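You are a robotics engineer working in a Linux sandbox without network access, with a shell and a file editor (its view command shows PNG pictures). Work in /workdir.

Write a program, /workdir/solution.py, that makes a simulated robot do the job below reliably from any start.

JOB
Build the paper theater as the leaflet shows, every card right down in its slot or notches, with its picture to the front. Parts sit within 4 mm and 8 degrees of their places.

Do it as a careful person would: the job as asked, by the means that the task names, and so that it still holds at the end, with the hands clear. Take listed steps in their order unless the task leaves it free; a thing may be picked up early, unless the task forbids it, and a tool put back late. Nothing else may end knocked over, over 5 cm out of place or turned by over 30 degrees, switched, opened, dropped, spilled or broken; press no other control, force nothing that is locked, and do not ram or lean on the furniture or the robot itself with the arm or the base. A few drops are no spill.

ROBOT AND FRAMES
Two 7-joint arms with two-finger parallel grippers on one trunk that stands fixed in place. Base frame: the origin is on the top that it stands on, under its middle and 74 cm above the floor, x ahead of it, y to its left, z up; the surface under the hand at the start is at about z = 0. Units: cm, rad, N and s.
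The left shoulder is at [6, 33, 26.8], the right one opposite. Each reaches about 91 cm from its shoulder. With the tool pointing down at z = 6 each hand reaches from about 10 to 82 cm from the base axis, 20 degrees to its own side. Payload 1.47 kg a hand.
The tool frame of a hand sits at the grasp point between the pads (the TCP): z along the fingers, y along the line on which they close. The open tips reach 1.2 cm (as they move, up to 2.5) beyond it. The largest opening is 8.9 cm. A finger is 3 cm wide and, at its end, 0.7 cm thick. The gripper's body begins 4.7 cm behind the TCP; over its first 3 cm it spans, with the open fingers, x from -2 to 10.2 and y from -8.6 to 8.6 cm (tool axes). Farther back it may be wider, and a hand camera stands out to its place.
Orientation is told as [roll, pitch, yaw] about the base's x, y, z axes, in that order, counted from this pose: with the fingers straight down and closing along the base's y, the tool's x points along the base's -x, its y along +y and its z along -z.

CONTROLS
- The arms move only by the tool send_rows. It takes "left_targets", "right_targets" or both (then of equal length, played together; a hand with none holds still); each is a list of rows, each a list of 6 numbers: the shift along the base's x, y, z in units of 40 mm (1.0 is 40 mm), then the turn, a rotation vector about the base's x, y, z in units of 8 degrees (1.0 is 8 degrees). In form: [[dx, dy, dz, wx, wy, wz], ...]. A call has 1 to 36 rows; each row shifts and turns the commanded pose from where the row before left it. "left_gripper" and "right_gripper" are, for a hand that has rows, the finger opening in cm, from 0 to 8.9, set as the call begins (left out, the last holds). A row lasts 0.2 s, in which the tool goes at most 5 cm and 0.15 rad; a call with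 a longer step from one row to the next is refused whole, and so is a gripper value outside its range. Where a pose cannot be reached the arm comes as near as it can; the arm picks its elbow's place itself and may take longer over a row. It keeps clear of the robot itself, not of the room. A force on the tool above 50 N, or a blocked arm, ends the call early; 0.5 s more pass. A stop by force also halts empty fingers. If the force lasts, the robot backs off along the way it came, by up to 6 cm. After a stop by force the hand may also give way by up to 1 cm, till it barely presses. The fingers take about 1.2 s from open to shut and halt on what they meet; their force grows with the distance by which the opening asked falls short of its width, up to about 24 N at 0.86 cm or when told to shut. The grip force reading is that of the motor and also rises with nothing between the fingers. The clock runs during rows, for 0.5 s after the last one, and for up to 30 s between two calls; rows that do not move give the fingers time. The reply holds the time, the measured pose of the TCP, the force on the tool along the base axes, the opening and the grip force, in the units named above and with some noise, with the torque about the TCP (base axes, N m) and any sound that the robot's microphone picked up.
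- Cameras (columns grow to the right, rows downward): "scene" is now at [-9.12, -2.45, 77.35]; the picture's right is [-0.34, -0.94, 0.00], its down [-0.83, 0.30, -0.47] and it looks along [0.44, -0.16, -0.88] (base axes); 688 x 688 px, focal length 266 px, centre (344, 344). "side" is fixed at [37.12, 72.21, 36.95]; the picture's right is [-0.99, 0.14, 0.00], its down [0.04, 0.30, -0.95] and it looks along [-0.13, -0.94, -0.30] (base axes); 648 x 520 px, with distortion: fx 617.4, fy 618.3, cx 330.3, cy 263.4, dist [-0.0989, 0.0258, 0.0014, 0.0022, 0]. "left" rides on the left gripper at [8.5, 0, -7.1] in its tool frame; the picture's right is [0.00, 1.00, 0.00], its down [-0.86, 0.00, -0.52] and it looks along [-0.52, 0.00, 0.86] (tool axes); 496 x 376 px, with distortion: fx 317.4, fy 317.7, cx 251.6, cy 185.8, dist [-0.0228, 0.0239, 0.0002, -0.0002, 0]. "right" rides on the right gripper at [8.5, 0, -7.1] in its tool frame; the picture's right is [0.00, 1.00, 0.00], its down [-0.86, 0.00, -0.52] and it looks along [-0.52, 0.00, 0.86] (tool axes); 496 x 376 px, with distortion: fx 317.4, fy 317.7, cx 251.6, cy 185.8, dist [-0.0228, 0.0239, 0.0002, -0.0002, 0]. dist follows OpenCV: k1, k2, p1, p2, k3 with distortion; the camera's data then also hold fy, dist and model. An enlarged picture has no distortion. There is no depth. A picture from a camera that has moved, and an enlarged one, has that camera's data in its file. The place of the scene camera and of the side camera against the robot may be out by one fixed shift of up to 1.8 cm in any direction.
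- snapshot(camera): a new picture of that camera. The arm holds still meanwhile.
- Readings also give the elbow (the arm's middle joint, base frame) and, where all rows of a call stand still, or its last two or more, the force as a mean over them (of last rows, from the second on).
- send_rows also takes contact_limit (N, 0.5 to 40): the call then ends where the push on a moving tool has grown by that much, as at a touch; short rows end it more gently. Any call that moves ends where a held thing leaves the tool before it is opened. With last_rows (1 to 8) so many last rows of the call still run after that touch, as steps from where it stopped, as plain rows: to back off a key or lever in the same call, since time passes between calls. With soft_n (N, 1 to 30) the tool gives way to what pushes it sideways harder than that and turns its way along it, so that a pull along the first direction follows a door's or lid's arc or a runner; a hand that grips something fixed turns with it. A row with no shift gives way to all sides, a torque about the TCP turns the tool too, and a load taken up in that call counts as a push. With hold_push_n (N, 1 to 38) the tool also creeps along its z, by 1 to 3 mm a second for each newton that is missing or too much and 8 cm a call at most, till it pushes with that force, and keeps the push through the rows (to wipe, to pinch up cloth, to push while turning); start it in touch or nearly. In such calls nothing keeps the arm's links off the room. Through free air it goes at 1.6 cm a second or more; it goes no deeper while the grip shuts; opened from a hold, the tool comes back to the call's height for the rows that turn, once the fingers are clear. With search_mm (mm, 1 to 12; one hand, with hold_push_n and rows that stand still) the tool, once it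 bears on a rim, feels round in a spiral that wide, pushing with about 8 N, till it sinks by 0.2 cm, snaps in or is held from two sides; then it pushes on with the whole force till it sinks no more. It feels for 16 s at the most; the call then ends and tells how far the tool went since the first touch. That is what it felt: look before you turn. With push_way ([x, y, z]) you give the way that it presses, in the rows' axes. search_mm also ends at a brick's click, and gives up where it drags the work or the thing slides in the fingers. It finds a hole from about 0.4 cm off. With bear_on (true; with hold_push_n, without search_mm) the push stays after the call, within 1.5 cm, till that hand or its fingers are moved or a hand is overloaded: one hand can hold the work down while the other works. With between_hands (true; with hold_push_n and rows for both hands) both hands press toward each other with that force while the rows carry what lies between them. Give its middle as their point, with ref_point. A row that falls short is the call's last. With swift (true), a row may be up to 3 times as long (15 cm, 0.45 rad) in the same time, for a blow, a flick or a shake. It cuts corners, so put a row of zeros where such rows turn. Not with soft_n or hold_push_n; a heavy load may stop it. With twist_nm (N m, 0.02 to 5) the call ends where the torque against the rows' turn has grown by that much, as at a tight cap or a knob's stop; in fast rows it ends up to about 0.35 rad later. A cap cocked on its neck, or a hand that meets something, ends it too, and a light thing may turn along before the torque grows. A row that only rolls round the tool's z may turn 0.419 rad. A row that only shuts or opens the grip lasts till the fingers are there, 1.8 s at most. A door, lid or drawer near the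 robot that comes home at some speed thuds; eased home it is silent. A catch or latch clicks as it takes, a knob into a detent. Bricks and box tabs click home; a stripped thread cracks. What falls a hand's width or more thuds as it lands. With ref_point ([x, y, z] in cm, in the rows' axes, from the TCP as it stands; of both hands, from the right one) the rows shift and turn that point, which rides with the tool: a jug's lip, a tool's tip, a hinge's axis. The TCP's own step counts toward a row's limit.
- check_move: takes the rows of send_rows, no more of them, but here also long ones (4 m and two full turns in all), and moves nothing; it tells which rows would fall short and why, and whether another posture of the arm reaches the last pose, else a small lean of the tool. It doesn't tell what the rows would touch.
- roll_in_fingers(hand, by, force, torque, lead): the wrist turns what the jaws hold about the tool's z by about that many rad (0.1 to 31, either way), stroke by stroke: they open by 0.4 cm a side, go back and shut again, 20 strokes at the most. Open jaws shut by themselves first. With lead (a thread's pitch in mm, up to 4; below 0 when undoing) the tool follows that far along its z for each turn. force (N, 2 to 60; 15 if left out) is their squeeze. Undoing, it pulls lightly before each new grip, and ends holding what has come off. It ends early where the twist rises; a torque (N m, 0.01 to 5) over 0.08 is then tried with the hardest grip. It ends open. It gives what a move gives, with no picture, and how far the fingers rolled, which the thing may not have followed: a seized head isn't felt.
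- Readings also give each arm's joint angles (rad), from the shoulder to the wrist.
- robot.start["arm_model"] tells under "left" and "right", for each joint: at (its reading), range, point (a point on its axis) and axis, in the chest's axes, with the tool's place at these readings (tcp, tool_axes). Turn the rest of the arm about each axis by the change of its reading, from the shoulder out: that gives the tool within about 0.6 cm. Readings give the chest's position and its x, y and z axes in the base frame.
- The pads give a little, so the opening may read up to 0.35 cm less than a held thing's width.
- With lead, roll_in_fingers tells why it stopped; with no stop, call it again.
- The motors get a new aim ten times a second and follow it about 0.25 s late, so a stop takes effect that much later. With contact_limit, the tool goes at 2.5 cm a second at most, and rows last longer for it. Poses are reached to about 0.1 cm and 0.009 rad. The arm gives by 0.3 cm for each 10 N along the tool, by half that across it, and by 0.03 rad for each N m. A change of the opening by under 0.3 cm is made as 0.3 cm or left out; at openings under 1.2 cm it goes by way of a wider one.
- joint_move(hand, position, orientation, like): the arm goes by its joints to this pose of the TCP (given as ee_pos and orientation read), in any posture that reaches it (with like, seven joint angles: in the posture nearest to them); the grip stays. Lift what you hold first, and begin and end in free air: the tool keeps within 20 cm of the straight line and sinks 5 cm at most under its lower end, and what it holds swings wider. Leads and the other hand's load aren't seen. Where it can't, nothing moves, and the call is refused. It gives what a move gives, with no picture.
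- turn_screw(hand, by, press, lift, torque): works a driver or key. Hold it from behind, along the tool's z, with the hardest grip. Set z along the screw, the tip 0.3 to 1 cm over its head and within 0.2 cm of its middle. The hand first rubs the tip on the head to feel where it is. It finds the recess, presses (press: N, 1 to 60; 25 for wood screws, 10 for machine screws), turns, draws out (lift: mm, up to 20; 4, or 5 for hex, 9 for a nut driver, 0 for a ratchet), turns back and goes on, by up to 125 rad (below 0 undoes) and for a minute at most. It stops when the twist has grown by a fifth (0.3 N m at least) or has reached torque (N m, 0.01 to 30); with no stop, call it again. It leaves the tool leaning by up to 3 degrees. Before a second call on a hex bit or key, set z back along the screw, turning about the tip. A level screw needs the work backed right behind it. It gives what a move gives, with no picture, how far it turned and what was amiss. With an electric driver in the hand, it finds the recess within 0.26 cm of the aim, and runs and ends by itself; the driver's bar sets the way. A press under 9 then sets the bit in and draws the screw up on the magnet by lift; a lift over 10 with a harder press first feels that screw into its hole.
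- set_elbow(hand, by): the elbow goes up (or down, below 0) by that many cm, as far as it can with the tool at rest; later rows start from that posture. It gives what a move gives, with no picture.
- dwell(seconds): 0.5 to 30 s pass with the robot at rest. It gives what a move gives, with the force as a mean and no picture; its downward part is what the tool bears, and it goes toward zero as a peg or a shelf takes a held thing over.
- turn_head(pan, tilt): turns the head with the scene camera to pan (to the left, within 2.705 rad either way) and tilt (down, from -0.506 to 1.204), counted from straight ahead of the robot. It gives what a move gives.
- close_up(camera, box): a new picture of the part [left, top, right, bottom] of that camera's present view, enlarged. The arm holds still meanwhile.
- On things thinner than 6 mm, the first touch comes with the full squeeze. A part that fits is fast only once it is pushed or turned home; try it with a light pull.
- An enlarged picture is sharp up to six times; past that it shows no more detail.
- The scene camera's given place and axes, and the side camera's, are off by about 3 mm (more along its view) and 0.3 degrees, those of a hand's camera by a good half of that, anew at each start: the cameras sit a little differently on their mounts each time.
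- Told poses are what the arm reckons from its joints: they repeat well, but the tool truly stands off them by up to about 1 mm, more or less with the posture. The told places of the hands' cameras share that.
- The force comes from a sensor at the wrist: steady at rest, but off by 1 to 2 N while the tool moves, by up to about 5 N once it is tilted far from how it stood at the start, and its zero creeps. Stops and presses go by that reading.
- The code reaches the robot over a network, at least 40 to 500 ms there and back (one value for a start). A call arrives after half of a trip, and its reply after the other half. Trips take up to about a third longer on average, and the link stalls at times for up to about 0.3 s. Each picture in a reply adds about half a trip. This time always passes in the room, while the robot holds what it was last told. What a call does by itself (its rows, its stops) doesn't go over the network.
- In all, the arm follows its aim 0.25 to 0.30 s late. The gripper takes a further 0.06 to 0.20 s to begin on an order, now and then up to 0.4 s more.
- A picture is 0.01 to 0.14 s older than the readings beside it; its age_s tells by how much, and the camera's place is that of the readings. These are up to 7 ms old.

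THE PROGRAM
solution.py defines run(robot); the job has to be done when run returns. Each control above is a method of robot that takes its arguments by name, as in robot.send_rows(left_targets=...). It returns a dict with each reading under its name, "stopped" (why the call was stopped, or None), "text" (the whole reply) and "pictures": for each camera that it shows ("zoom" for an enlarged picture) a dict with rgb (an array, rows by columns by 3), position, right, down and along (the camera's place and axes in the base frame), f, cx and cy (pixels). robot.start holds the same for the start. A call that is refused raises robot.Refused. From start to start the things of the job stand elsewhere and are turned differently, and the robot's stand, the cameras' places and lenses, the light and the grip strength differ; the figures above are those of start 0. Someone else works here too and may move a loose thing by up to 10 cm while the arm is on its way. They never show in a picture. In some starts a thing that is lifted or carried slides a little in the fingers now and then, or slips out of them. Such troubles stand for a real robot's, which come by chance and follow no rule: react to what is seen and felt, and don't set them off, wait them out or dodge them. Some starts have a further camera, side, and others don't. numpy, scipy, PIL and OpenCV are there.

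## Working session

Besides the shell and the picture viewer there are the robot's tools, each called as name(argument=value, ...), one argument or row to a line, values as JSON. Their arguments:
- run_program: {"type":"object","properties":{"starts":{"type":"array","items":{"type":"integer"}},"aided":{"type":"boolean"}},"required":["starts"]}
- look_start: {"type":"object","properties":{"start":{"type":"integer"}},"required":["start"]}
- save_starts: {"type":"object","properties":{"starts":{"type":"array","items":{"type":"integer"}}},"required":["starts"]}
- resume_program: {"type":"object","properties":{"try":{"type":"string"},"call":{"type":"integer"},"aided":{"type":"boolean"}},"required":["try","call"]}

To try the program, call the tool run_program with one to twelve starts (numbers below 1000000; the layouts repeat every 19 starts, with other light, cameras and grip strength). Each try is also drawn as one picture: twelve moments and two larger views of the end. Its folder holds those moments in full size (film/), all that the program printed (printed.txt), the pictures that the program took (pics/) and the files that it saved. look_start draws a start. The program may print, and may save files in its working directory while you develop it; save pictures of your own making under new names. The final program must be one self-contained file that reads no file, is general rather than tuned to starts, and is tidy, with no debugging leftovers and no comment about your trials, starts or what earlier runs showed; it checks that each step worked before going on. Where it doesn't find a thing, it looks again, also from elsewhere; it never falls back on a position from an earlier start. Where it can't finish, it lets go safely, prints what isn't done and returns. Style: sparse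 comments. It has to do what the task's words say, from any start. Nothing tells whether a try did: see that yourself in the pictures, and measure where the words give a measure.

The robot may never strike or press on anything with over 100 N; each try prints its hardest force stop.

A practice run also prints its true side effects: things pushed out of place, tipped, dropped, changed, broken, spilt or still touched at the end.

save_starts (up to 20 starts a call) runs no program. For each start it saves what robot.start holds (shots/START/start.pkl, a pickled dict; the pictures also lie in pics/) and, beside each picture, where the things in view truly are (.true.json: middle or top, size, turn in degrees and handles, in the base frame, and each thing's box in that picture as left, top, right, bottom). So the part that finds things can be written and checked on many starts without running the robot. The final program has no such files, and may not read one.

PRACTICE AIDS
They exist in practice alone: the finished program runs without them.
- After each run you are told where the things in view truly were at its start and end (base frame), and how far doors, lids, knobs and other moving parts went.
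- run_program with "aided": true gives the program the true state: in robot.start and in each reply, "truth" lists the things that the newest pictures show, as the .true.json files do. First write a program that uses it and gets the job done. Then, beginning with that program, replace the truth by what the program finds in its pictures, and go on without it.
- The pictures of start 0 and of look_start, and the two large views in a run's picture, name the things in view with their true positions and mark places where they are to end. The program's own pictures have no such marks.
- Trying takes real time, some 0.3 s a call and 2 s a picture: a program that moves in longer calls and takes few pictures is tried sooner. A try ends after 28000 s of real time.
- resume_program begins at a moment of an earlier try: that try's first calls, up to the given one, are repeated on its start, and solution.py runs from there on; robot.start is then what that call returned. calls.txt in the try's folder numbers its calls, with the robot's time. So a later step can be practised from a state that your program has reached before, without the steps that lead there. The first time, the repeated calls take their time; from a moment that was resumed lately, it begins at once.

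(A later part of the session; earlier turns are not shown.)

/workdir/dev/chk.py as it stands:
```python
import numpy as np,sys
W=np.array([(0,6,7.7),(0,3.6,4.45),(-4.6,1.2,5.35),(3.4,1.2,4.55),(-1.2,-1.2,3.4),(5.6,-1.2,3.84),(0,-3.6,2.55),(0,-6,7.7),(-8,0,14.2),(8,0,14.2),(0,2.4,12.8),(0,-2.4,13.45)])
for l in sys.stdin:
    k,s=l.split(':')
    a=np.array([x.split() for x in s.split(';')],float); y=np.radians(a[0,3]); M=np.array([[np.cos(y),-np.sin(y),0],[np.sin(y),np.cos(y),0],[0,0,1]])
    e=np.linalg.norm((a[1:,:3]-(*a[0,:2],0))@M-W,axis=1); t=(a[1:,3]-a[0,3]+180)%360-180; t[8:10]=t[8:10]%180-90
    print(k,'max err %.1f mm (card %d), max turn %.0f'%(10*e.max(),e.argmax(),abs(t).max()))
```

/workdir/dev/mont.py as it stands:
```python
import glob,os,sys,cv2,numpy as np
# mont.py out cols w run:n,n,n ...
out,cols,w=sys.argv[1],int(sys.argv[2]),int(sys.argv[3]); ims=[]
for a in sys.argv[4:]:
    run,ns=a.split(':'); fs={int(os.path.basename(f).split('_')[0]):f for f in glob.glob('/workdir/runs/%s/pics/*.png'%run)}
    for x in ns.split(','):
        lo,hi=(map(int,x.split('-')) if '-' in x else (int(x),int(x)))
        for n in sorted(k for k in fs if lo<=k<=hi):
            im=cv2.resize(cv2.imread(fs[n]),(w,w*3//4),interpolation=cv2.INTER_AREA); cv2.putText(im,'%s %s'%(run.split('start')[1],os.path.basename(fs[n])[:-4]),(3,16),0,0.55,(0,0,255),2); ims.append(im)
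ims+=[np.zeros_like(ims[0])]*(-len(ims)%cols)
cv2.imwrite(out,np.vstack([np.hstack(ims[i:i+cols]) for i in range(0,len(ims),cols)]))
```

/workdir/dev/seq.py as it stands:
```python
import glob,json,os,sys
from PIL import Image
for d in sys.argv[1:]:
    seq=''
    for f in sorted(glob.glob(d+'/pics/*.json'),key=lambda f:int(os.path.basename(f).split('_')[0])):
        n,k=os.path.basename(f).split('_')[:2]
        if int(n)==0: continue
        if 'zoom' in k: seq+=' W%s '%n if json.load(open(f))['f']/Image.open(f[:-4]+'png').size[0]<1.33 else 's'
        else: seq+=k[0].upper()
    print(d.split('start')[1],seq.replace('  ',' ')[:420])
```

run_program(
  starts=[141,143,144,145,147,150,151,152,153,154,155,156],
  aided=false,
)

```text
start 141: the program ran to its end; ended at 956 s after 461 calls; force stops 0; side effects: none; picture: runs/074_start141/film.png
truly, at the start (base frame, cm): theater base middle [23.9, -5.5, 1.1], turned 24.0 degrees; night sky card middle [45.2, -32.3, 7.5], turned -66.0 degrees; hill card middle [26.8, 20.4, 4.3], turned -106.0 degrees; pine tree card middle [40.5, -40.0, 5.2], turned -66.0 degrees; cottage card middle [18.8, 18.5, 4.4], turned -106.0 degrees; hedgehog card middle [36.7, -31.3, 3.2], turned -66.0 degrees; toadstool card middle [21.3, 27.2, 3.6], turned -106.0 degrees; fence card middle [31.8, -38.2, 2.4], turned -66.0 degrees; stage arch middle [30.5, 19.3, 7.5], turned -106.0 degrees; notched rail middle [16.4, 23.3, 2.2], turned -106.0 degrees; notched rail middle [35.1, -36.7, 2.2], turned -66.0 degrees; moon hanger middle [41.7, -33.8, 4.0], turned -66.0 degrees; cloud hanger middle [23.4, 21.4, 3.3], turned -106.0 degrees; mini mister middle [38.3, 38.5, 4.1], turned -90.0 degrees; black dauber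 middle [45.3, 38.5, 3.9], turned -105.0 degrees; stamp scrubber middle [31.3, 38.5, 3.1], turned -60.0 degrees
truly, at the end (base frame, cm): theater base middle [24.0, -5.6, 1.1], turned 24.0 degrees; night sky card middle [21.6, -0.1, 7.7], turned 24.0 degrees; hill card middle [22.6, -2.3, 4.5], turned 24.0 degrees; pine tree card middle [19.3, -6.4, 5.3], turned 24.0 degrees; cottage card middle [26.6, -3.1, 4.6], turned 24.0 degrees; hedgehog card middle [23.3, -7.2, 3.4], turned 24.0 degrees; toadstool card middle [29.6, -4.4, 3.8], turned 24.0 degrees; fence card middle [25.5, -8.9, 2.6], turned 24.0 degrees; stage arch middle [26.5, -11.0, 7.7], turned 24.0 degrees; notched rail middle [16.7, -8.8, 14.2], turned 114.0 degrees; notched rail middle [31.3, -2.3, 14.2], turned 114.0 degrees; moon hanger middle [23.0, -3.4, 12.8], turned 24.0 degrees; cloud hanger middle [25.0, -7.7, 13.5], turned 24.0 degrees

start 143: the program ran to its end; ended at 917 s after 429 calls; force stops 0; side effects: none; picture: runs/074_start143/film.png
truly, at the start (base frame, cm): theater base middle [38.5, -0.3, 1.1], turned -10.0 degrees; night sky card middle [45.6, -25.0, 7.5], turned -91.0 degrees; hill card middle [35.0, 30.7, 4.3], turned -71.0 degrees; pine tree card middle [38.0, -30.1, 5.2], turned -91.0 degrees; cottage card middle [29.5, 24.5, 4.4], turned -71.0 degrees; hedgehog card middle [38.2, -20.6, 3.2], turned -91.0 degrees; toadstool card middle [26.5, 33.0, 3.6], turned -71.0 degrees; fence card middle [30.9, -24.7, 2.4], turned -91.0 degrees; stage arch middle [38.6, 31.9, 7.5], turned -71.0 degrees; notched rail middle [24.7, 27.1, 2.2], turned -71.0 degrees; notched rail middle [34.5, -24.8, 2.2], turned -91.0 degrees; moon hanger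 middle [41.7, -25.0, 4.0], turned -91.0 degrees; cloud hanger middle [31.6, 29.5, 3.3], turned -71.0 degrees; card holder middle [31.6, 29.5, 0.9], turned -71.0 degrees; card holder middle [38.1, -24.9, 0.9], turned -91.0 degrees; leaflet middle [64.4, 15.7, 13.3], turned -89.0 degrees
truly, at the end (base frame, cm): theater base middle [38.5, -0.3, 1.1], turned -10.0 degrees; night sky card middle [39.6, 5.6, 7.7], turned -10.0 degrees; hill card middle [39.1, 3.3, 4.5], turned -10.0 degrees; pine tree card middle [34.2, 1.7, 5.3], turned -10.0 degrees; cottage card middle [42.1, 0.3, 4.6], turned -10.0 degrees; hedgehog card middle [37.0, -1.2, 3.4], turned -10.0 degrees; toadstool card middle [43.9, -2.4, 3.8], turned -10.0 degrees; fence card middle [38.0, -3.8, 2.6], turned -10.0 degrees; stage arch middle [37.5, -6.2, 7.7], turned -10.0 degrees; notched rail middle [30.7, 1.1, 14.2], turned -100.0 degrees; notched rail middle [46.4, -1.7, 14.2], turned 80.0 degrees; moon hanger middle [38.9, 2.0, 12.8], turned -10.0 degrees; cloud hanger middle [38.2, -2.7, 13.5], turned -10.0 degrees; heart page middle [13.8, -70.3, 1.5], turned -88.0 degrees; flower page middle [22.8, -70.3, 1.5], turned -92.0 degrees; page rest middle [13.8, -70.3, 0.6], turned -90.0 degrees

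start 144: the program ran to its end; ended at 876 s after 414 calls; force stops 0; side effects: none; picture: runs/074_start144/film.png
truly, at the start (base frame, cm): theater base middle [36.0, -1.4, 1.1], turned -96.0 degrees; night sky card middle [47.0, -31.3, 7.5], turned -98.0 degrees; hill card middle [44.5, 25.1, 4.3], turned -74.0 degrees; pine tree card middle [38.9, -35.4, 5.2], turned -98.0 degrees; cottage card middle [38.7, 19.3, 4.4], turned -74.0 degrees; hedgehog card middle [40.2, -26.0, 3.2], turned -98.0 degrees; toadstool card middle [36.2, 27.9, 3.6], turned -74.0 degrees; fence card middle [32.4, -29.3, 2.4], turned -98.0 degrees; stage arch middle [48.2, 26.2, 7.5], turned -74.0 degrees; notched rail middle [34.1, 22.1, 2.2], turned -74.0 degrees; notched rail middle [36.0, -29.8, 2.2], turned -98.0 degrees; moon hanger middle [43.1, -30.8, 4.0], turned -98.0 degrees; cloud hanger middle [41.1, 24.1, 3.3], turned -74.0 degrees; card holder middle [41.1, 24.1, 0.9], turned -74.0 degrees; mini mister middle [38.3, 43.5, 4.1], turned -90.0 degrees; black dauber middle [45.3, 43.5, 3.9], turned -105.0 degrees
truly, at the end (base frame, cm): theater base middle [36.0, -1.4, 1.1], turned -96.0 degrees; night sky card middle [41.9, -2.0, 7.7], turned -96.0 degrees; hill card middle [39.6, -1.7, 4.5], turned -96.0 degrees; pine tree card middle [37.6, 3.1, 5.3], turned -96.0 degrees; cottage card middle [36.8, -4.9, 4.6], turned -96.0 degrees; hedgehog card middle [34.9, 0.0, 3.4], turned -96.0 degrees; toadstool card middle [34.2, -6.8, 3.8], turned -96.0 degrees; fence card middle [32.4, -1.0, 2.6], turned -96.0 degrees; stage arch middle [30.0, -0.8, 7.7], turned -96.0 degrees; notched rail middle [36.8, 6.6, 14.2], turned 174.0 degrees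; notched rail middle [35.1, -9.3, 14.2], turned 174.0 degrees; moon hanger middle [38.4, -1.6, 12.8], turned -96.0 degrees; cloud hanger middle [33.6, -1.1, 13.5], turned -96.0 degrees; dauber cap middle [24.3, 57.5, 1.0], turned 90.0 degrees; heart page middle [13.8, -75.3, 1.5], turned -88.0 degrees; spray top middle [31.3, 57.5, 1.7], turned 90.0 degrees

start 145: the program ran to its end; ended at 874 s after 418 calls; force stops 0; side effects: none; picture: runs/074_start145/film.png
truly, at the start (base frame, cm): theater base middle [30.8, 1.1, 1.1], turned -162.0 degrees; night sky card middle [39.0, -31.3, 7.5], turned -91.0 degrees; hill card middle [33.2, 26.2, 4.3], turned -93.0 degrees; pine tree card middle [31.4, -36.3, 5.2], turned -91.0 degrees; cottage card middle [25.8, 22.6, 4.4], turned -93.0 degrees; hedgehog card middle [31.6, -26.8, 3.2], turned -91.0 degrees; toadstool card middle [26.3, 31.6, 3.6], turned -93.0 degrees; fence card middle [24.3, -31.0, 2.4], turned -91.0 degrees; stage arch middle [37.0, 26.0, 7.5], turned -93.0 degrees; notched rail middle [22.4, 26.8, 2.2], turned -93.0 degrees; notched rail middle [27.9, -31.0, 2.2], turned -91.0 degrees; moon hanger middle [35.1, -31.2, 4.0], turned -91.0 degrees; cloud hanger middle [29.6, 26.4, 3.3], turned -93.0 degrees; leaflet middle [57.7, -0.3, 13.3], turned -83.0 degrees; black dauber middle [40.3, 43.5, 3.9], turned -105.0 degrees; mini mister middle [33.3, 43.5, 4.1], turned -90.0 degrees
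truly, at the end (base frame, cm): theater base middle [30.9, 1.1, 1.1], turned -162.0 degrees; night sky card middle [32.8, -4.6, 7.7], turned -162.0 degrees; hill card middle [32.0, -2.3, 4.5], turned -162.0 degrees; pine tree card middle [35.6, 1.4, 5.3], turned -162.0 degrees; cottage card middle [28.1, -1.1, 4.6], turned -162.0 degrees; hedgehog card middle [31.7, 2.6, 3.4], turned -162.0 degrees; toadstool card middle [25.2, 0.4, 3.8], turned -162.0 degrees; fence card middle [29.8, 4.5, 2.6], turned -162.0 degrees; stage arch middle [29.0, 6.8, 7.7], turned -162.0 degrees; notched rail middle [38.5, 3.6, 14.2], turned -71.0 degrees; notched rail middle [23.3, -1.5, 14.2], turned -71.0 degrees; moon hanger middle [31.7, -1.2, 12.8], turned -161.0 degrees; cloud hanger middle [30.1, 3.3, 13.5], turned -161.0 degrees; dauber cap middle [19.3, 57.5, 1.0], turned 90.0 degrees; spray top middle [26.3, 57.5, 1.7], turned 90.0 degrees; dauber cap middle [19.3, 50.5, 1.0], turned 90.0 degrees

start 147: the program ran to its end; ended at 878 s after 429 calls; force stops 0; side effects: none; picture: runs/074_start147/film.png
truly, at the start (base frame, cm): theater base middle [32.3, 0.4, 1.1], turned 166.0 degrees; night sky card middle [40.5, -28.2, 7.5], turned -104.0 degrees; hill card middle [38.0, 28.2, 4.3], turned -85.0 degrees; pine tree card middle [32.1, -31.5, 5.2], turned -104.0 degrees; cottage card middle [31.2, 23.5, 4.4], turned -85.0 degrees; hedgehog card middle [34.3, -22.2, 3.2], turned -104.0 degrees; toadstool card middle [30.3, 32.5, 3.6], turned -85.0 degrees; fence card middle [26.3, -24.7, 2.4], turned -104.0 degrees; stage arch middle [41.8, 28.5, 7.5], turned -85.0 degrees; notched rail middle [27.2, 27.1, 2.2], turned -85.0 degrees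; notched rail middle [29.8, -25.6, 2.2], turned -104.0 degrees; moon hanger middle [36.8, -27.3, 4.0], turned -104.0 degrees; cloud hanger middle [34.4, 27.8, 3.3], turned -85.0 degrees; mini mister middle [38.3, 48.5, 4.1], turned -90.0 degrees; leaflet middle [59.4, 5.9, 13.3], turned -90.0 degrees; black dauber middle [45.3, 48.5, 3.9], turned -105.0 degrees
truly, at the end (base frame, cm): theater base middle [32.3, 0.4, 1.1], turned 166.0 degrees; night sky card middle [30.8, -5.4, 7.7], turned 166.0 degrees; hill card middle [31.4, -3.0, 4.5], turned 166.0 degrees; pine tree card middle [36.4, -1.8, 5.3], turned 166.0 degrees; cottage card middle [28.7, 0.1, 4.6], turned 166.0 degrees; hedgehog card middle [33.8, 1.3, 3.4], turned 166.0 degrees; toadstool card middle [27.2, 3.0, 3.8], turned 166.0 degrees; fence card middle [33.1, 3.9, 2.6], turned 166.0 degrees; stage arch middle [33.7, 6.3, 7.7], turned 166.0 degrees; notched rail middle [40.0, -1.5, 14.2], turned -104.0 degrees; notched rail middle [24.4, 2.4, 14.2], turned -104.0 degrees; moon hanger middle [31.6, -1.9, 12.8], turned 166.0 degrees; cloud hanger middle [32.8, 2.8, 13.5], turned 166.0 degrees; heart page middle [13.8, -70.3, 1.5], turned -88.0 degrees; dauber cap middle [24.3, 62.5, 1.0], turned 90.0 degrees; dauber cap middle [24.3, 55.5, 1.0], turned 90.0 degrees

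start 150: the program ran to its end; ended at 1038 s after 466 calls; force stops 0; side effects: none; picture: runs/074_start150/film.png
truly, at the start (base frame, cm): theater base middle [28.9, 1.9, 1.1], turned -82.0 degrees; night sky card middle [44.7, -24.8, 7.5], turned -94.0 degrees; hill card middle [36.6, 29.6, 4.3], turned -117.0 degrees; pine tree card middle [36.9, -29.5, 5.2], turned -94.0 degrees; cottage card middle [28.3, 29.3, 4.4], turned -117.0 degrees; hedgehog card middle [37.6, -20.0, 3.2], turned -94.0 degrees; toadstool card middle [32.4, 37.4, 3.6], turned -117.0 degrees; fence card middle [30.1, -23.9, 2.4], turned -94.0 degrees; stage arch middle [40.0, 27.9, 7.5], turned -117.0 degrees; notched rail middle [27.0, 34.5, 2.2], turned -117.0 degrees; notched rail middle [33.7, -24.1, 2.2], turned -94.0 degrees; moon hanger middle [40.9, -24.6, 4.0], turned -94.0 degrees; cloud hanger middle [33.4, 31.3, 3.3], turned -117.0 degrees; leaflet middle [60.4, 15.3, 13.3], turned -81.0 degrees; mini mister middle [38.3, 48.5, 4.1], turned -90.0 degrees; stamp scrubber middle [31.3, 48.5, 3.1], turned -60.0 degrees
truly, at the end (base frame, cm): theater base middle [28.6, 1.9, 1.1], turned -82.0 degrees; night sky card middle [34.6, 2.7, 7.7], turned -82.0 degrees; hill card middle [32.2, 2.4, 4.5], turned -82.0 degrees; pine tree card middle [29.2, 6.6, 5.3], turned -82.0 degrees; cottage card middle [30.3, -1.4, 4.6], turned -82.0 degrees; hedgehog card middle [27.3, 3.0, 3.4], turned -82.0 degrees; toadstool card middle [28.2, -3.9, 3.8], turned -82.0 degrees; fence card middle [25.1, 1.4, 2.6], turned -82.0 degrees; stage arch middle [22.7, 1.1, 7.7], turned -82.0 degrees; notched rail middle [27.5, 9.8, 14.2], turned -172.0 degrees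; notched rail middle [29.7, -6.0, 14.2], turned 8.0 degrees; moon hanger middle [31.0, 2.3, 12.8], turned -82.0 degrees; cloud hanger middle [26.3, 1.6, 13.5], turned -82.0 degrees; heart page middle [13.8, -70.3, 1.5], turned -88.0 degrees; dauber cap middle [24.3, 62.5, 1.0], turned 90.0 degrees; dauber cap middle [24.3, 55.5, 1.0], turned 90.0 degrees

start 151: the program ran to its end; ended at 827 s after 409 calls; force stops 0; side effects: none; picture: runs/074_start151/film.png
truly, at the start (base frame, cm): theater base middle [34.9, -7.3, 1.1], turned -4.0 degrees; night sky card middle [35.5, -33.4, 7.5], turned -81.0 degrees; hill card middle [30.3, 19.3, 4.3], turned -62.0 degrees; pine tree card middle [29.0, -39.8, 5.2], turned -81.0 degrees; cottage card middle [25.9, 12.4, 4.4], turned -62.0 degrees; hedgehog card middle [27.5, -30.4, 3.2], turned -81.0 degrees; toadstool card middle [21.6, 20.3, 3.6], turned -62.0 degrees; fence card middle [21.1, -35.8, 2.4], turned -81.0 degrees; stage arch middle [33.7, 21.2, 7.5], turned -62.0 degrees; notched rail middle [20.9, 14.2, 2.2], turned -62.0 degrees; notched rail middle [24.6, -35.2, 2.2], turned -81.0 degrees; moon hanger middle [31.7, -34.1, 4.0], turned -81.0 degrees; cloud hanger middle [27.2, 17.6, 3.3], turned -62.0 degrees; card holder middle [28.2, -34.6, 0.9], turned -81.0 degrees; card holder middle [27.2, 17.6, 0.9], turned -62.0 degrees; mini mister middle [38.3, 38.5, 4.1], turned -90.0 degrees
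truly, at the end (base frame, cm): theater base middle [34.9, -7.3, 1.1], turned -4.0 degrees; night sky card middle [35.3, -1.3, 7.7], turned -4.0 degrees; hill card middle [35.2, -3.7, 4.5], turned -4.0 degrees; pine tree card middle [30.4, -5.9, 5.3], turned -4.0 degrees; cottage card middle [38.4, -6.4, 4.6], turned -4.0 degrees; hedgehog card middle [33.4, -8.4, 3.4], turned -4.0 degrees; toadstool card middle [40.4, -8.9, 3.8], turned -4.0 degrees; fence card middle [34.7, -10.9, 2.6], turned -4.0 degrees; stage arch middle [34.5, -13.3, 7.7], turned -4.0 degrees; notched rail middle [26.9, -6.8, 14.2], turned 86.0 degrees; notched rail middle [42.9, -7.9, 14.2], turned 86.0 degrees; moon hanger middle [35.1, -4.9, 12.8], turned -4.0 degrees; cloud hanger middle [34.8, -9.7, 13.5], turned -4.0 degrees

start 152: the program ran to its end; ended at 911 s after 416 calls; force stops 0; side effects: none; picture: runs/074_start152/film.png
truly, at the start (base frame, cm): theater base middle [36.8, -12.0, 1.1], turned -136.0 degrees; night sky card middle [31.7, -38.8, 7.5], turned -77.0 degrees; hill card middle [42.5, 14.6, 4.3], turned -110.0 degrees; pine tree card middle [25.6, -45.6, 5.2], turned -77.0 degrees; cottage card middle [34.4, 13.4, 4.4], turned -110.0 degrees; hedgehog card middle [23.5, -36.3, 3.2], turned -77.0 degrees; toadstool card middle [37.5, 21.8, 3.6], turned -110.0 degrees; fence card middle [17.4, -42.1, 2.4], turned -77.0 degrees; stage arch middle [46.2, 13.3, 7.5], turned -110.0 degrees; notched rail middle [32.4, 18.4, 2.2], turned -110.0 degrees; notched rail middle [20.9, -41.3, 2.2], turned -77.0 degrees; moon hanger middle [28.0, -39.7, 4.0], turned -77.0 degrees; cloud hanger middle [39.2, 15.9, 3.3], turned -110.0 degrees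; leaflet middle [63.5, -13.0, 13.3], turned -89.0 degrees; card holder middle [39.2, 15.9, 0.9], turned -110.0 degrees; card holder middle [24.4, -40.5, 0.9], turned -77.0 degrees
truly, at the end (base frame, cm): theater base middle [36.7, -11.8, 1.1], turned -135.0 degrees; night sky card middle [41.0, -16.1, 7.7], turned -135.0 degrees; hill card middle [39.2, -14.4, 4.5], turned -135.0 degrees; pine tree card middle [40.8, -9.4, 5.4], turned -136.0 degrees; cottage card middle [35.1, -15.1, 4.6], turned -135.0 degrees; hedgehog card middle [36.8, -10.0, 3.4], turned -135.0 degrees; toadstool card middle [31.9, -14.9, 3.8], turned -135.0 degrees; fence card middle [34.2, -9.3, 2.6], turned -135.0 degrees; stage arch middle [32.5, -7.6, 7.7], turned -135.0 degrees; notched rail middle [42.4, -6.2, 14.2], turned 135.0 degrees; notched rail middle [31.0, -17.4, 14.2], turned -45.0 degrees; moon hanger middle [38.4, -13.5, 12.8], turned -135.0 degrees; cloud hanger middle [35.0, -10.1, 13.5], turned -135.0 degrees

start 153: the program ran to its end; ended at 1050 s after 536 calls; force stops 0; side effects: none; picture: runs/074_start153/film.png
truly, at the start (base frame, cm): theater base middle [29.4, 1.8, 1.1], turned -14.0 degrees; night sky card middle [35.3, -22.2, 7.5], turned -91.0 degrees; hill card middle [30.9, 27.5, 4.3], turned -77.0 degrees; pine tree card middle [27.8, -27.3, 5.2], turned -91.0 degrees; cottage card middle [24.8, 21.9, 4.4], turned -77.0 degrees; hedgehog card middle [27.9, -17.8, 3.2], turned -91.0 degrees; toadstool card middle [22.8, 30.7, 3.6], turned -77.0 degrees; fence card middle [20.6, -22.0, 2.4], turned -91.0 degrees; stage arch middle [34.7, 28.3, 7.5], turned -77.0 degrees; notched rail middle [20.4, 25.0, 2.2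], turned -77.0 degrees; notched rail middle [24.2, -22.0, 2.2], turned -91.0 degrees; moon hanger middle [31.4, -22.2, 4.0], turned -91.0 degrees; cloud hanger middle [27.4, 26.6, 3.3], turned -77.0 degrees; leaflet middle [59.7, 0.5, 13.3], turned -100.0 degrees; mini mister middle [38.3, 48.5, 4.1], turned -90.0 degrees; stamp scrubber middle [31.3, 48.5, 3.1], turned -60.0 degrees
truly, at the end (base frame, cm): theater base middle [29.4, 1.9, 1.1], turned -14.0 degrees; night sky card middle [30.8, 7.7, 7.7], turned -14.0 degrees; hill card middle [30.2, 5.4, 4.5], turned -14.0 degrees; pine tree card middle [25.2, 4.2, 5.4], turned -14.0 degrees; cottage card middle [32.9, 2.2, 4.6], turned -14.0 degrees; hedgehog card middle [27.9, 1.0, 3.4], turned -15.0 degrees; toadstool card middle [34.5, -0.7, 3.8], turned -14.0 degrees; fence card middle [28.6, -1.6, 2.6], turned -14.0 degrees; stage arch middle [27.9, -3.9, 7.7], turned -14.0 degrees; notched rail middle [21.6, 3.9, 14.2], turned -104.0 degrees; notched rail middle [37.1, -0.1, 14.2], turned -104.0 degrees; moon hanger middle [29.9, 4.2, 12.8], turned -14.0 degrees; cloud hanger middle [28.8, -0.4, 13.5], turned -15.0 degrees; heart page middle [13.8, -70.3, 1.5], turned -88.0 degrees; flower page middle [22.8, -70.3, 1.5], turned -92.0 degrees; page rest middle [13.8, -70.3, 0.6], turned -90.0 degrees

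start 154: the program ran to its end; ended at 3474 s after 1377 calls; force stops 0; side effects: none; picture: runs/074_start154/film.png
truly, at the start (base frame, cm): theater base middle [26.0, -2.0, 1.1], turned -4.0 degrees; night sky card middle [43.3, -31.2, 7.5], turned -102.0 degrees; hill card middle [38.7, 25.5, 4.3], turned -91.0 degrees; pine tree card middle [35.0, -34.8, 5.2], turned -102.0 degrees; cottage card middle [31.4, 21.7, 4.4], turned -91.0 degrees; hedgehog card middle [36.9, -25.5, 3.2], turned -102.0 degrees; toadstool card middle [31.6, 30.7, 3.6], turned -91.0 degrees; fence card middle [29.0, -28.3, 2.4], turned -102.0 degrees; stage arch middle [42.5, 25.4, 7.5], turned -91.0 degrees; notched rail middle [27.9, 25.7, 2.2], turned -91.0 degrees; notched rail middle [32.5, -29.0, 2.2], turned -102.0 degrees; moon hanger middle [39.6, -30.5, 4.0], turned -102.0 degrees; cloud hanger middle [35.1, 25.6, 3.3], turned -91.0 degrees; black dauber middle [45.3, 43.5, 3.9], turned -105.0 degrees; pink dauber middle [45.3, 50.5, 3.9], turned -65.0 degrees; mini mister middle [38.3, 43.5, 4.1], turned -90.0 degrees
truly, at the end (base frame, cm): theater base middle [26.5, -2.0, 1.1], turned -4.0 degrees; night sky card middle [26.9, 4.0, 7.7], turned -4.0 degrees; hill card middle [26.7, 1.6, 4.5], turned -4.0 degrees; pine tree card middle [21.9, -0.5, 5.3], turned -5.0 degrees; cottage card middle [30.0, -1.1, 4.6], turned -4.0 degrees; hedgehog card middle [25.0, -3.1, 3.4], turned -4.0 degrees; toadstool card middle [32.0, -3.7, 3.8], turned -4.0 degrees; fence card middle [26.2, -5.6, 2.6], turned -4.0 degrees; stage arch middle [26.0, -8.0, 7.7], turned -4.0 degrees; notched rail middle [18.5, -1.5, 14.2], turned -94.0 degrees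; notched rail middle [34.4, -2.7, 14.2], turned -94.0 degrees; moon hanger middle [26.6, 0.3, 12.8], turned -4.0 degrees; cloud hanger middle [26.3, -4.5, 13.5], turned -4.0 degrees; dauber cap middle [24.3, 57.5, 1.0], turned 90.0 degrees; dauber cap middle [24.3, 50.5, 1.0], turned 90.0 degrees; heart page middle [13.8, -75.3, 1.5], turned -88.0 degrees

start 155: the program ran to its end; ended at 1014 s after 418 calls; force stops 0; side effects: none; picture: runs/074_start155/film.png
truly, at the start (base frame, cm): theater base middle [30.8, 5.9, 1.1], turned 95.0 degrees; night sky card middle [40.0, -25.0, 7.5], turned -96.0 degrees; hill card middle [29.3, 30.1, 4.3], turned -108.0 degrees; pine tree card middle [32.0, -29.3, 5.2], turned -96.0 degrees; cottage card middle [21.2, 28.5, 4.4], turned -108.0 degrees; hedgehog card middle [33.1, -19.9, 3.2], turned -96.0 degrees; toadstool card middle [23.9, 37.1, 3.6], turned -108.0 degrees; fence card middle [25.4, -23.3, 2.4], turned -96.0 degrees; stage arch middle [32.9, 29.0, 7.5], turned -108.0 degrees; notched rail middle [19.0, 33.4, 2.2], turned -108.0 degrees; notched rail middle [29.0, -23.7, 2.2], turned -96.0 degrees; moon hanger middle [36.2, -24.6, 4.0], turned -96.0 degrees; cloud hanger middle [25.8, 31.2, 3.3], turned -108.0 degrees; mini mister middle [38.3, 48.5, 4.1], turned -90.0 degrees; black dauber middle [45.3, 48.5, 3.9], turned -105.0 degrees; leaflet middle [53.7, 12.1, 13.3], turned -93.0 degrees
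truly, at the end (base frame, cm): theater base middle [30.9, 5.9, 1.1], turned 95.0 degrees; night sky card middle [24.9, 5.4, 7.7], turned 96.0 degrees; hill card middle [27.3, 5.6, 4.5], turned 96.0 degrees; pine tree card middle [30.1, 1.2, 5.3], turned 96.0 degrees; cottage card middle [29.4, 9.2, 4.6], turned 95.0 degrees; hedgehog card middle [32.2, 4.7, 3.4], turned 95.0 degrees; toadstool card middle [31.5, 11.6, 3.8], turned 96.0 degrees; fence card middle [34.5, 6.2, 2.6], turned 96.0 degrees; stage arch middle [36.8, 6.5, 7.7], turned 96.0 degrees; notched rail middle [31.7, -2.0, 14.2], turned -175.0 degrees; notched rail middle [30.1, 13.9, 14.2], turned 5.0 degrees; moon hanger middle [28.5, 5.7, 12.8], turned 96.0 degrees; cloud hanger middle [33.3, 6.2, 13.5], turned 96.0 degrees; heart page middle [13.8, -70.3, 1.5], turned -88.0 degrees; dauber cap middle [24.3, 55.5, 1.0], turned 90.0 degrees; flower page middle [22.8, -70.3, 1.5], turned -92.0 degrees

start 156: the program ran to its end; ended at 4398 s after 1829 calls; force stops 1, the hardest at 50 N; side effects: none; picture: runs/074_start156/film.png
truly, at the start (base frame, cm): theater base middle [14.4, 0.3, 1.1], turned 89.0 degrees; night sky card middle [33.5, -24.6, 7.5], turned -79.0 degrees; hill card middle [31.1, 26.7, 4.3], turned -104.0 degrees; pine tree card middle [27.1, -31.1, 5.2], turned -79.0 degrees; cottage card middle [23.1, 24.6, 4.4], turned -104.0 degrees; hedgehog card middle [25.3, -21.7, 3.2], turned -79.0 degrees; toadstool card middle [25.4, 33.3, 3.6], turned -104.0 degrees; fence card middle [19.1, -27.3, 2.4], turned -79.0 degrees; stage arch middle [34.8, 25.7, 7.5], turned -104.0 degrees; notched rail middle [20.6, 29.3, 2.2], turned -104.0 degrees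; notched rail middle [22.6, -26.6, 2.2], turned -79.0 degrees; moon hanger middle [29.7, -25.3, 4.0], turned -79.0 degrees; cloud hanger middle [27.6, 27.5, 3.3], turned -104.0 degrees; leaflet middle [53.6, 6.9, 13.3], turned -93.0 degrees; black dauber middle [35.3, 48.5, 3.9], turned -105.0 degrees; pink dauber middle [35.3, 55.5, 3.9], turned -65.0 degrees
truly, at the end (base frame, cm): theater base middle [14.4, 0.3, 1.1], turned 89.0 degrees; night sky card middle [8.4, 0.4, 7.7], turned 89.0 degrees; hill card middle [-10.1, -50.9, 0.2], turned 89.0 degrees; pine tree card middle [27.1, -31.1, 5.2], turned -79.0 degrees; cottage card middle [23.1, 24.6, 4.4], turned -104.0 degrees; hedgehog card middle [25.3, -21.7, 3.2], turned -79.0 degrees; toadstool card middle [25.3, 33.3, 3.6], turned -104.0 degrees; fence card middle [19.1, -27.3, 2.4], turned -79.0 degrees; stage arch middle [34.9, 25.7, 7.5], turned -104.0 degrees; notched rail middle [20.6, 29.3, 2.2], turned -104.0 degrees; notched rail middle [22.6, -26.6, 2.2], turned -79.0 degrees; moon hanger middle [30.0, -27.0, 5.3], turned -79.0 degrees; cloud hanger middle [27.6, 27.5, 3.3], turned -104.0 degrees; spritz bottle middle [28.3, 55.5, 4.0], turned -90.0 degrees; dauber cap middle [14.3, 55.5, 1.0], turned 90.0 degrees; stamp scrubber middle [21.3, 48.5, 3.1], turned -60.0 degrees
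Not finished, because the hill has dropped and was not found. Not in place: hill, pine tree, cottage, hedgehog, toadstool, fence, stage arch, left rail, right rail, moon hanger, cloud hanger.
```

```bash
cd /workdir && export OMP_NUM_THREADS=1 && cmp solution.py runs/074_start156/solution.py && echo same && python3 dev/chk.py <<'E'
141:24.0 -5.6 1.1 24;21.6 -0.1 7.7 24;22.6 -2.3 4.5 24;19.3 -6.4 5.3 24;26.6 -3.1 4.6 24;23.3 -7.2 3.4 24;29.6 -4.4 3.8 24;25.5 -8.9 2.6 24;26.5 -11.0 7.7 24;16.7 -8.8 14.2 114;31.3 -2.3 14.2 114;23.0 -3.4 12.8 24;25.0 -7.7 13.5 24
143:38.5 -0.3 1.1 -10;39.6 5.6 7.7 -10;39.1 3.3 4.5 -10;34.2 1.7 5.3 -10;42.1 0.3 4.6 -10;37.0 -1.2 3.4 -10;43.9 -2.4 3.8 -10;38.0 -3.8 2.6 -10;37.5 -6.2 7.7 -10;30.7 1.1 14.2 -100;46.4 -1.7 14.2 80;38.9 2.0 12.8 -10;38.2 -2.7 13.5 -10
144:36.0 -1.4 1.1 -96;41.9 -2.0 7.7 -96;39.6 -1.7 4.5 -96;37.6 3.1 5.3 -96;36.8 -4.9 4.6 -96;34.9 0.0 3.4 -96;34.2 -6.8 3.8 -96;32.4 -1.0 2.6 -96;30.0 -0.8 7.7 -96;36.8 6.6 14.2 174;35.1 -9.3 14.2 174;38.4 -1.6 12.8 -96;33.6 -1.1 13.5 -96
145:30.9 1.1 1.1 -162;32.8 -4.6 7.7 -162;32.0 -2.3 4.5 -162;35.6 1.4 5.3 -162;28.1 -1.1 4.6 -162;31.7 2.6 3.4 -162;25.2 0.4 3.8 -162;29.8 4.5 2.6 -162;29.0 6.8 7.7 -162;38.5 3.6 14.2 -71;23.3 -1.5 14.2 -71;31.7 -1.2 12.8 -161;30.1 3.3 13.5 -161
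147:32.3 0.4 1.1 166;30.8 -5.4 7.7 166;31.4 -3.0 4.5 166;36.4 -1.8 5.3 166;28.7 0.1 4.6 166;33.8 1.3 3.4 166;27.2 3.0 3.8 166;33.1 3.9 2.6 166;33.7 6.3 7.7 166;40.0 -1.5 14.2 -104;24.4 2.4 14.2 -104;31.6 -1.9 12.8 166;32.8 2.8 13.5 166
150:28.6 1.9 1.1 -82;34.6 2.7 7.7 -82;32.2 2.4 4.5 -82;29.2 6.6 5.3 -82;30.3 -1.4 4.6 -82;27.3 3.0 3.4 -82;28.2 -3.9 3.8 -82;25.1 1.4 2.6 -82;22.7 1.1 7.7 -82;27.5 9.8 14.2 -172;29.7 -6.0 14.2 8;31.0 2.3 12.8 -82;26.3 1.6 13.5 -82
151:34.9 -7.3 1.1 -4;35.3 -1.3 7.7 -4;35.2 -3.7 4.5 -4;30.4 -5.9 5.3 -4;38.4 -6.4 4.6 -4;33.4 -8.4 3.4 -4;40.4 -8.9 3.8 -4;34.7 -10.9 2.6 -4;34.5 -13.3 7.7 -4;26.9 -6.8 14.2 86;42.9 -7.9 14.2 86;35.1 -4.9 12.8 -4;34.8 -9.7 13.5 -4
152:36.7 -11.8 1.1 -135;41.0 -16.1 7.7 -135;39.2 -14.4 4.5 -135;40.8 -9.4 5.4 -136;35.1 -15.1 4.6 -135;36.8 -10.0 3.4 -135;31.9 -14.9 3.8 -135;34.2 -9.3 2.6 -135;32.5 -7.6 7.7 -135;42.4 -6.2 14.2 135;31.0 -17.4 14.2 -45;38.4 -13.5 12.8 -135;35.0 -10.1 13.5 -135
153:29.4 1.9 1.1 -14;30.8 7.7 7.7 -14;30.2 5.4 4.5 -14;25.2 4.2 5.4 -14;32.9 2.2 4.6 -14;27.9 1.0 3.4 -15;34.5 -0.7 3.8 -14;28.6 -1.6 2.6 -14;27.9 -3.9 7.7 -14;21.6 3.9 14.2 -104;37.1 -0.1 14.2 -104;29.9 4.2 12.8 -14;28.8 -0.4 13.5 -15
154:26.5 -2.0 1.1 -4;26.9 4.0 7.7 -4;26.7 1.6 4.5 -4;21.9 -0.5 5.3 -5;30.0 -1.1 4.6 -4;25.0 -3.1 3.4 -4;32.0 -3.7 3.8 -4;26.2 -5.6 2.6 -4;26.0 -8.0 7.7 -4;18.5 -1.5 14.2 -94;34.4 -2.7 14.2 -94;26.6 0.3 12.8 -4;26.3 -4.5 13.5 -4
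155:30.9 5.9 1.1 95;24.9 5.4 7.7 96;27.3 5.6 4.5 96;30.1 1.2 5.3 96;29.4 9.2 4.6 95;32.2 4.7 3.4 95;31.5 11.6 3.8 96;34.5 6.2 2.6 96;36.8 6.5 7.7 96;31.7 -2.0 14.2 -175;30.1 13.9 14.2 5;28.5 5.7 12.8 96;33.3 6.2 13.5 96
E
python3 dev/seq.py runs/074_start141 runs/074_start150 runs/074_start153 runs/074_start154 runs/074_start156; ls runs/074_start156/pics/*.png | xargs -n1 basename | sort -n | sed 's/.png//' | head -130 | tr '\n' ' '
```

```text
same
141 max err 1.1 mm (card 11), max turn 0
143 max err 1.4 mm (card 6), max turn 0
144 max err 1.0 mm (card 2), max turn 0
145 max err 1.3 mm (card 9), max turn 1
147 max err 1.5 mm (card 9), max turn 0
150 max err 1.2 mm (card 3), max turn 0
151 max err 2.2 mm (card 4), max turn 0
152 max err 1.4 mm (card 4), max turn 1
153 max err 1.1 mm (card 3), max turn 1
154 max err 2.2 mm (card 4), max turn 1
155 max err 1.2 mm (card 8), max turn 1
141 S W007 sLLLLssRRRRs W052 W053 W055 RRsRRRLLsLLRRsRRRRRsRRRLLsLLLRRsRRLLsLLRRsRR W314 RRRRRLLsLLLLsLLRRsRR W413 RRRRRRRsRR W452 sRRLLsLL W493 RRRRR
150 S W008 W009 sLLLLssRRRRs W056 W057 W059 RRsRRRLLsLLLRRsRRRLLsLLLRRsRRLLsLLRR W271 sRRRRRRsRR W323 LLLLLLLsLLLLsLLRRsRR W429 LLLLLRRsRRLLsLL W498 LLLLL
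153 S W008 W009 sLLLLssRRRRs W056 W057 W058 RRsRRLLsLLsLLLRRsRRRLLsLLLRRsRRLLsLLLRRsRR W357 LLLLLLLsLLsLLLLsLLRRsRRsRR W497 W498 LLLLLRRsRRLLsLL W570 LLLLL
154 S W007 W008 sLLLLssRRRRs W054 W055 W057 RRsRRLL W104 sLLLLsssss W163 sLL W187 sL W211 sLL W238 sL W258 sL W277 sLL W300 sL W320 sLL W344 sLL W369 sL W389 sL W409 sLL W430 sLL W451 sL W470 sLL W492 sL W512 sLL W537 sL W563 W564 LsLLL W612 RRRRRRRsRRRLLsLLLRRsRRLL W728 sLLLLsLLsLLsLLsLLs W881 sL W900 sLL W924 sLL W944 sLL W969 sL W991 W992 L W1012 W1013 W1018 sLLLsLL W1070 RRRRRLLsLL W1119 RRRRRLLsLLRR W1181 sLL W1201 
156 S W009 W010 W012 W014 W015 RsLLLLssRRRRs W069 W070 W071 RRsRRLLsLLRRsRRRRsRRsRRs W280 sRR W302 sRR W330 sRR W352 sRR W374 sRR W395 sRR W415 sRR W436 sRR W456 W457 RR W478 W479 W485 RRRRRRRRRRsRRRRRRRRRRsLLLLLLLLLL W600 W601 RRRR W635 W636 W641 sRRRRRRRRRRsLLLLLLLLLLsRRRRRRRRRR W769 sRRRRRRRsRRRRRRRRRRsLLLLLLLLLL W887 sLLLLLLLLLLsRRRRRRRRRRsLLLLLLLLLLsRRRRRRRRRR W1053 sRRRRRRRRRRsRRRRRRRRRRsLLLLLLLLLLsRRRRRRRRRRsRRRRR
000_left 000_right 000_scene 000_side 008_scene 009_zoom 010_zoom 012_zoom 014_zoom 015_zoom 021_right 025_zoom 031_left 035_left 038_left 042_left 046_zoom 047_zoom 053_right 057_right 060_right 064_right 068_zoom 069_zoom 070_zoom 071_zoom 076_right 079_right 090_zoom 093_right 096_right 108_left 111_left 119_zoom 122_left 125_left 137_right 139_right 149_zoom 155_right 157_right 167_right 169_right 177_zoom 180_right 182_right 229_zoom 232_right 234_right 276_zoom 280_zoom 281_zoom 286_right 289_right 302_zoom 303_zoom 308_right 311_right 330_zoom 331_zoom 335_right 338_right 352_zoom 353_zoom 357_right 360_right 374_zoom 375_zoom 380_right 383_right 395_zoom 396_zoom 400_right 403_right 415_zoom 416_zoom 420_right 423_right 436_zoom 437_zoom 441_right 444_right 456_zoom 457_zoom 461_right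 464_right 478_zoom 479_zoom 485_zoom 489_right 492_right 496_right 499_right 503_right 506_right 509_right 514_right 517_right 520_right 522_zoom 527_right 530_right 534_right 537_right 542_right 545_right 550_right 554_right 557_right 560_right 563_zoom 567_left 570_left 575_left 578_left 582_left 585_left 588_left 592_left 595_left 598_left 600_zoom 601_zoom 606_right 611_right 615_right 618_right 635_zoom 636_zoom 641_zoom 
```

View /workdir/runs/074_start156/film.png

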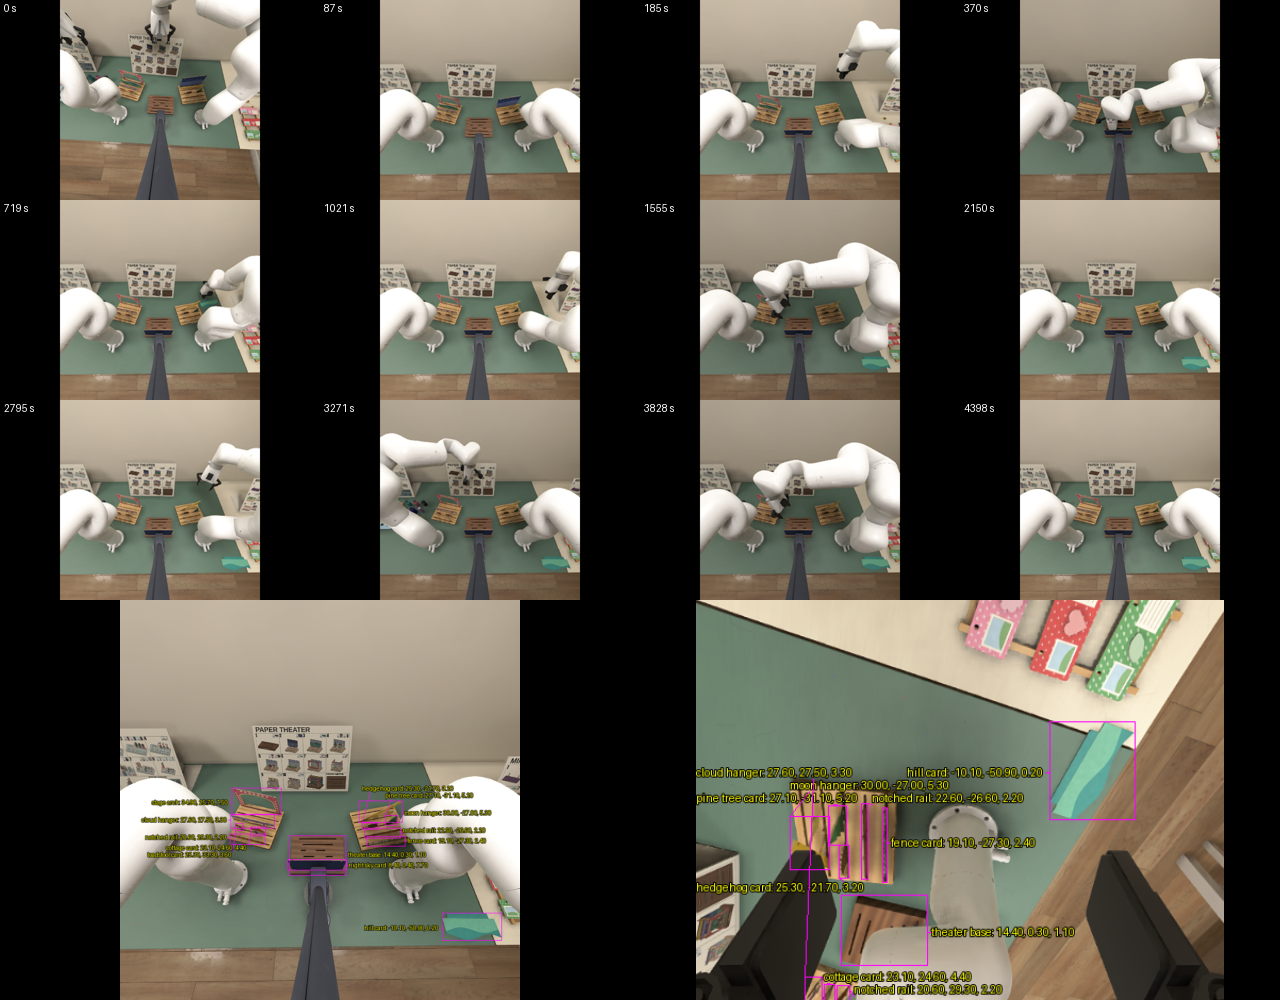

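```bash
cd /workdir && export OMP_NUM_THREADS=1 && python3 dev/mont.py /tmp/m.png 4 420 074_start156:149,157,177,180,182,229,234,276,281,457,479,485; awk '$1>=130 && $1<=260' runs/074_start156/calls.txt | awk '{printf "%s:%s:%s ",$1,$2,substr($4,1,5)}'; echo; awk '$1>=405 && $1<=440' runs/074_start156/calls.txt | awk '{printf "%s:%s:%s ",$1,$2,substr($4,1,5)}'
```

```text
130:300.0:send_ 131:301.9:send_ 132:303.8:send_ 133:307.7:send_ 134:312.8:joint 135:313.0:snaps 136:321.0:send_ 137:321.1:snaps 138:322.9:send_ 139:324.8:send_ 140:326.5:send_ 141:328.6:send_ 142:330.7:joint 143:331.6:send_ 144:331.7:close 145:333.3:joint 146:334.2:send_ 147:334.4:snaps 148:341.8:send_ 149:342.0:snaps 150:345.4:send_ 151:346.7:send_ 152:348.0:send_ 153:349.3:send_ 154:352.7:send_ 155:355.7:send_ 156:357.5:send_ 157:359.0:send_ 158:360.5:send_ 159:363.0:send_ 160:364.4:send_ 161:365.5:send_ 162:366.8:send_ 163:369.6:send_ 164:372.2:send_ 165:373.7:send_ 166:375.2:send_ 167:376.7:send_ 168:379.4:send_ 169:380.7:send_ 170:381.8:send_ 171:383.1:send_ 172:385.8:send_ 173:388.9:send_ 174:390.1:send_ 175:391.6:send_ 176:393.1:send_ 177:395.5:send_ 178:396.8:send_ 179:397.9:send_ 180:399.2:send_ 181:401.9:send_ 182:405.2:send_ 183:406.7:send_ 184:408.2:send_ 185:409.8:send_ 186:412.2:send_ 187:413.6:send_ 188:414.7:send_ 189:416.9:send_ 190:418.2:joint 191:419.1:send_ 192:419.2:close 193:420.8:joint 194:421.7:send_ 195:421.9:snaps 196:429.3:send_ 197:429.4:snaps 198:432.8:send_ 199:434.2:send_ 200:435.5:send_ 201:436.8:send_ 202:439.6:send_ 203:440.8:send_ 204:442.1:send_ 205:443.4:send_ 206:445.9:send_ 207:447.3:send_ 208:448.4:send_ 209:449.7:send_ 210:452.2:send_ 211:453.4:send_ 212:454.8:send_ 213:456.1:send_ 214:458.8:send_ 215:461.7:send_ 216:463.2:send_ 217:464.7:send_ 218:467.2:send_ 219:468.6:send_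 220:469.7:send_ 221:471.1:send_ 222:473.4:send_ 223:474.8:send_ 224:475.9:send_ 225:477.2:send_ 226:479.9:send_ 227:482.8:send_ 228:484.3:send_ 229:485.8:send_ 230:488.3:send_ 231:489.7:send_ 232:490.8:send_ 233:492.9:send_ 234:494.3:joint 235:495.2:send_ 236:495.3:close 237:499.7:joint 238:501.4:joint 239:504.4:joint 240:504.5:close 241:505.4:close 242:508.8:send_ 243:512.7:joint 244:513.6:send_ 245:513.8:snaps 246:517.6:joint 247:518.5:send_ 248:518.6:snaps 249:540.4:send_ 250:541.8:joint 251:549.7:send_ 252:555.1:send_ 253:556.2:send_ 254:562.3:send_ 255:563.8:send_ 256:565.9:send_ 257:568.1:joint 258:571.0:joint 259:571.1:close 260:571.9:close 
405:1053.7:send_ 406:1055.9:joint 407:1056.8:send_ 408:1057.0:snaps 409:1060.5:joint 410:1061.3:send_ 411:1061.5:snaps 412:1076.1:send_ 413:1077.9:joint 414:1085.8:send_ 415:1086.7:send_ 416:1092.0:send_ 417:1093.1:send_ 418:1101.1:send_ 419:1109.2:send_ 420:1116.3:send_ 421:1117.8:send_ 422:1120.1:send_ 423:1122.7:joint 424:1122.8:close 425:1123.6:close 426:1126.7:send_ 427:1130.9:send_ 428:1134.3:send_ 429:1137.7:send_ 430:1140.3:close 431:1142.4:send_ 432:1144.7:joint 433:1145.6:send_ 434:1145.8:snaps 435:1149.1:joint 436:1150.0:send_ 437:1150.2:snaps 438:1156.1:send_ 439:1159.3:joint 440:1160.2:send_ 
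```

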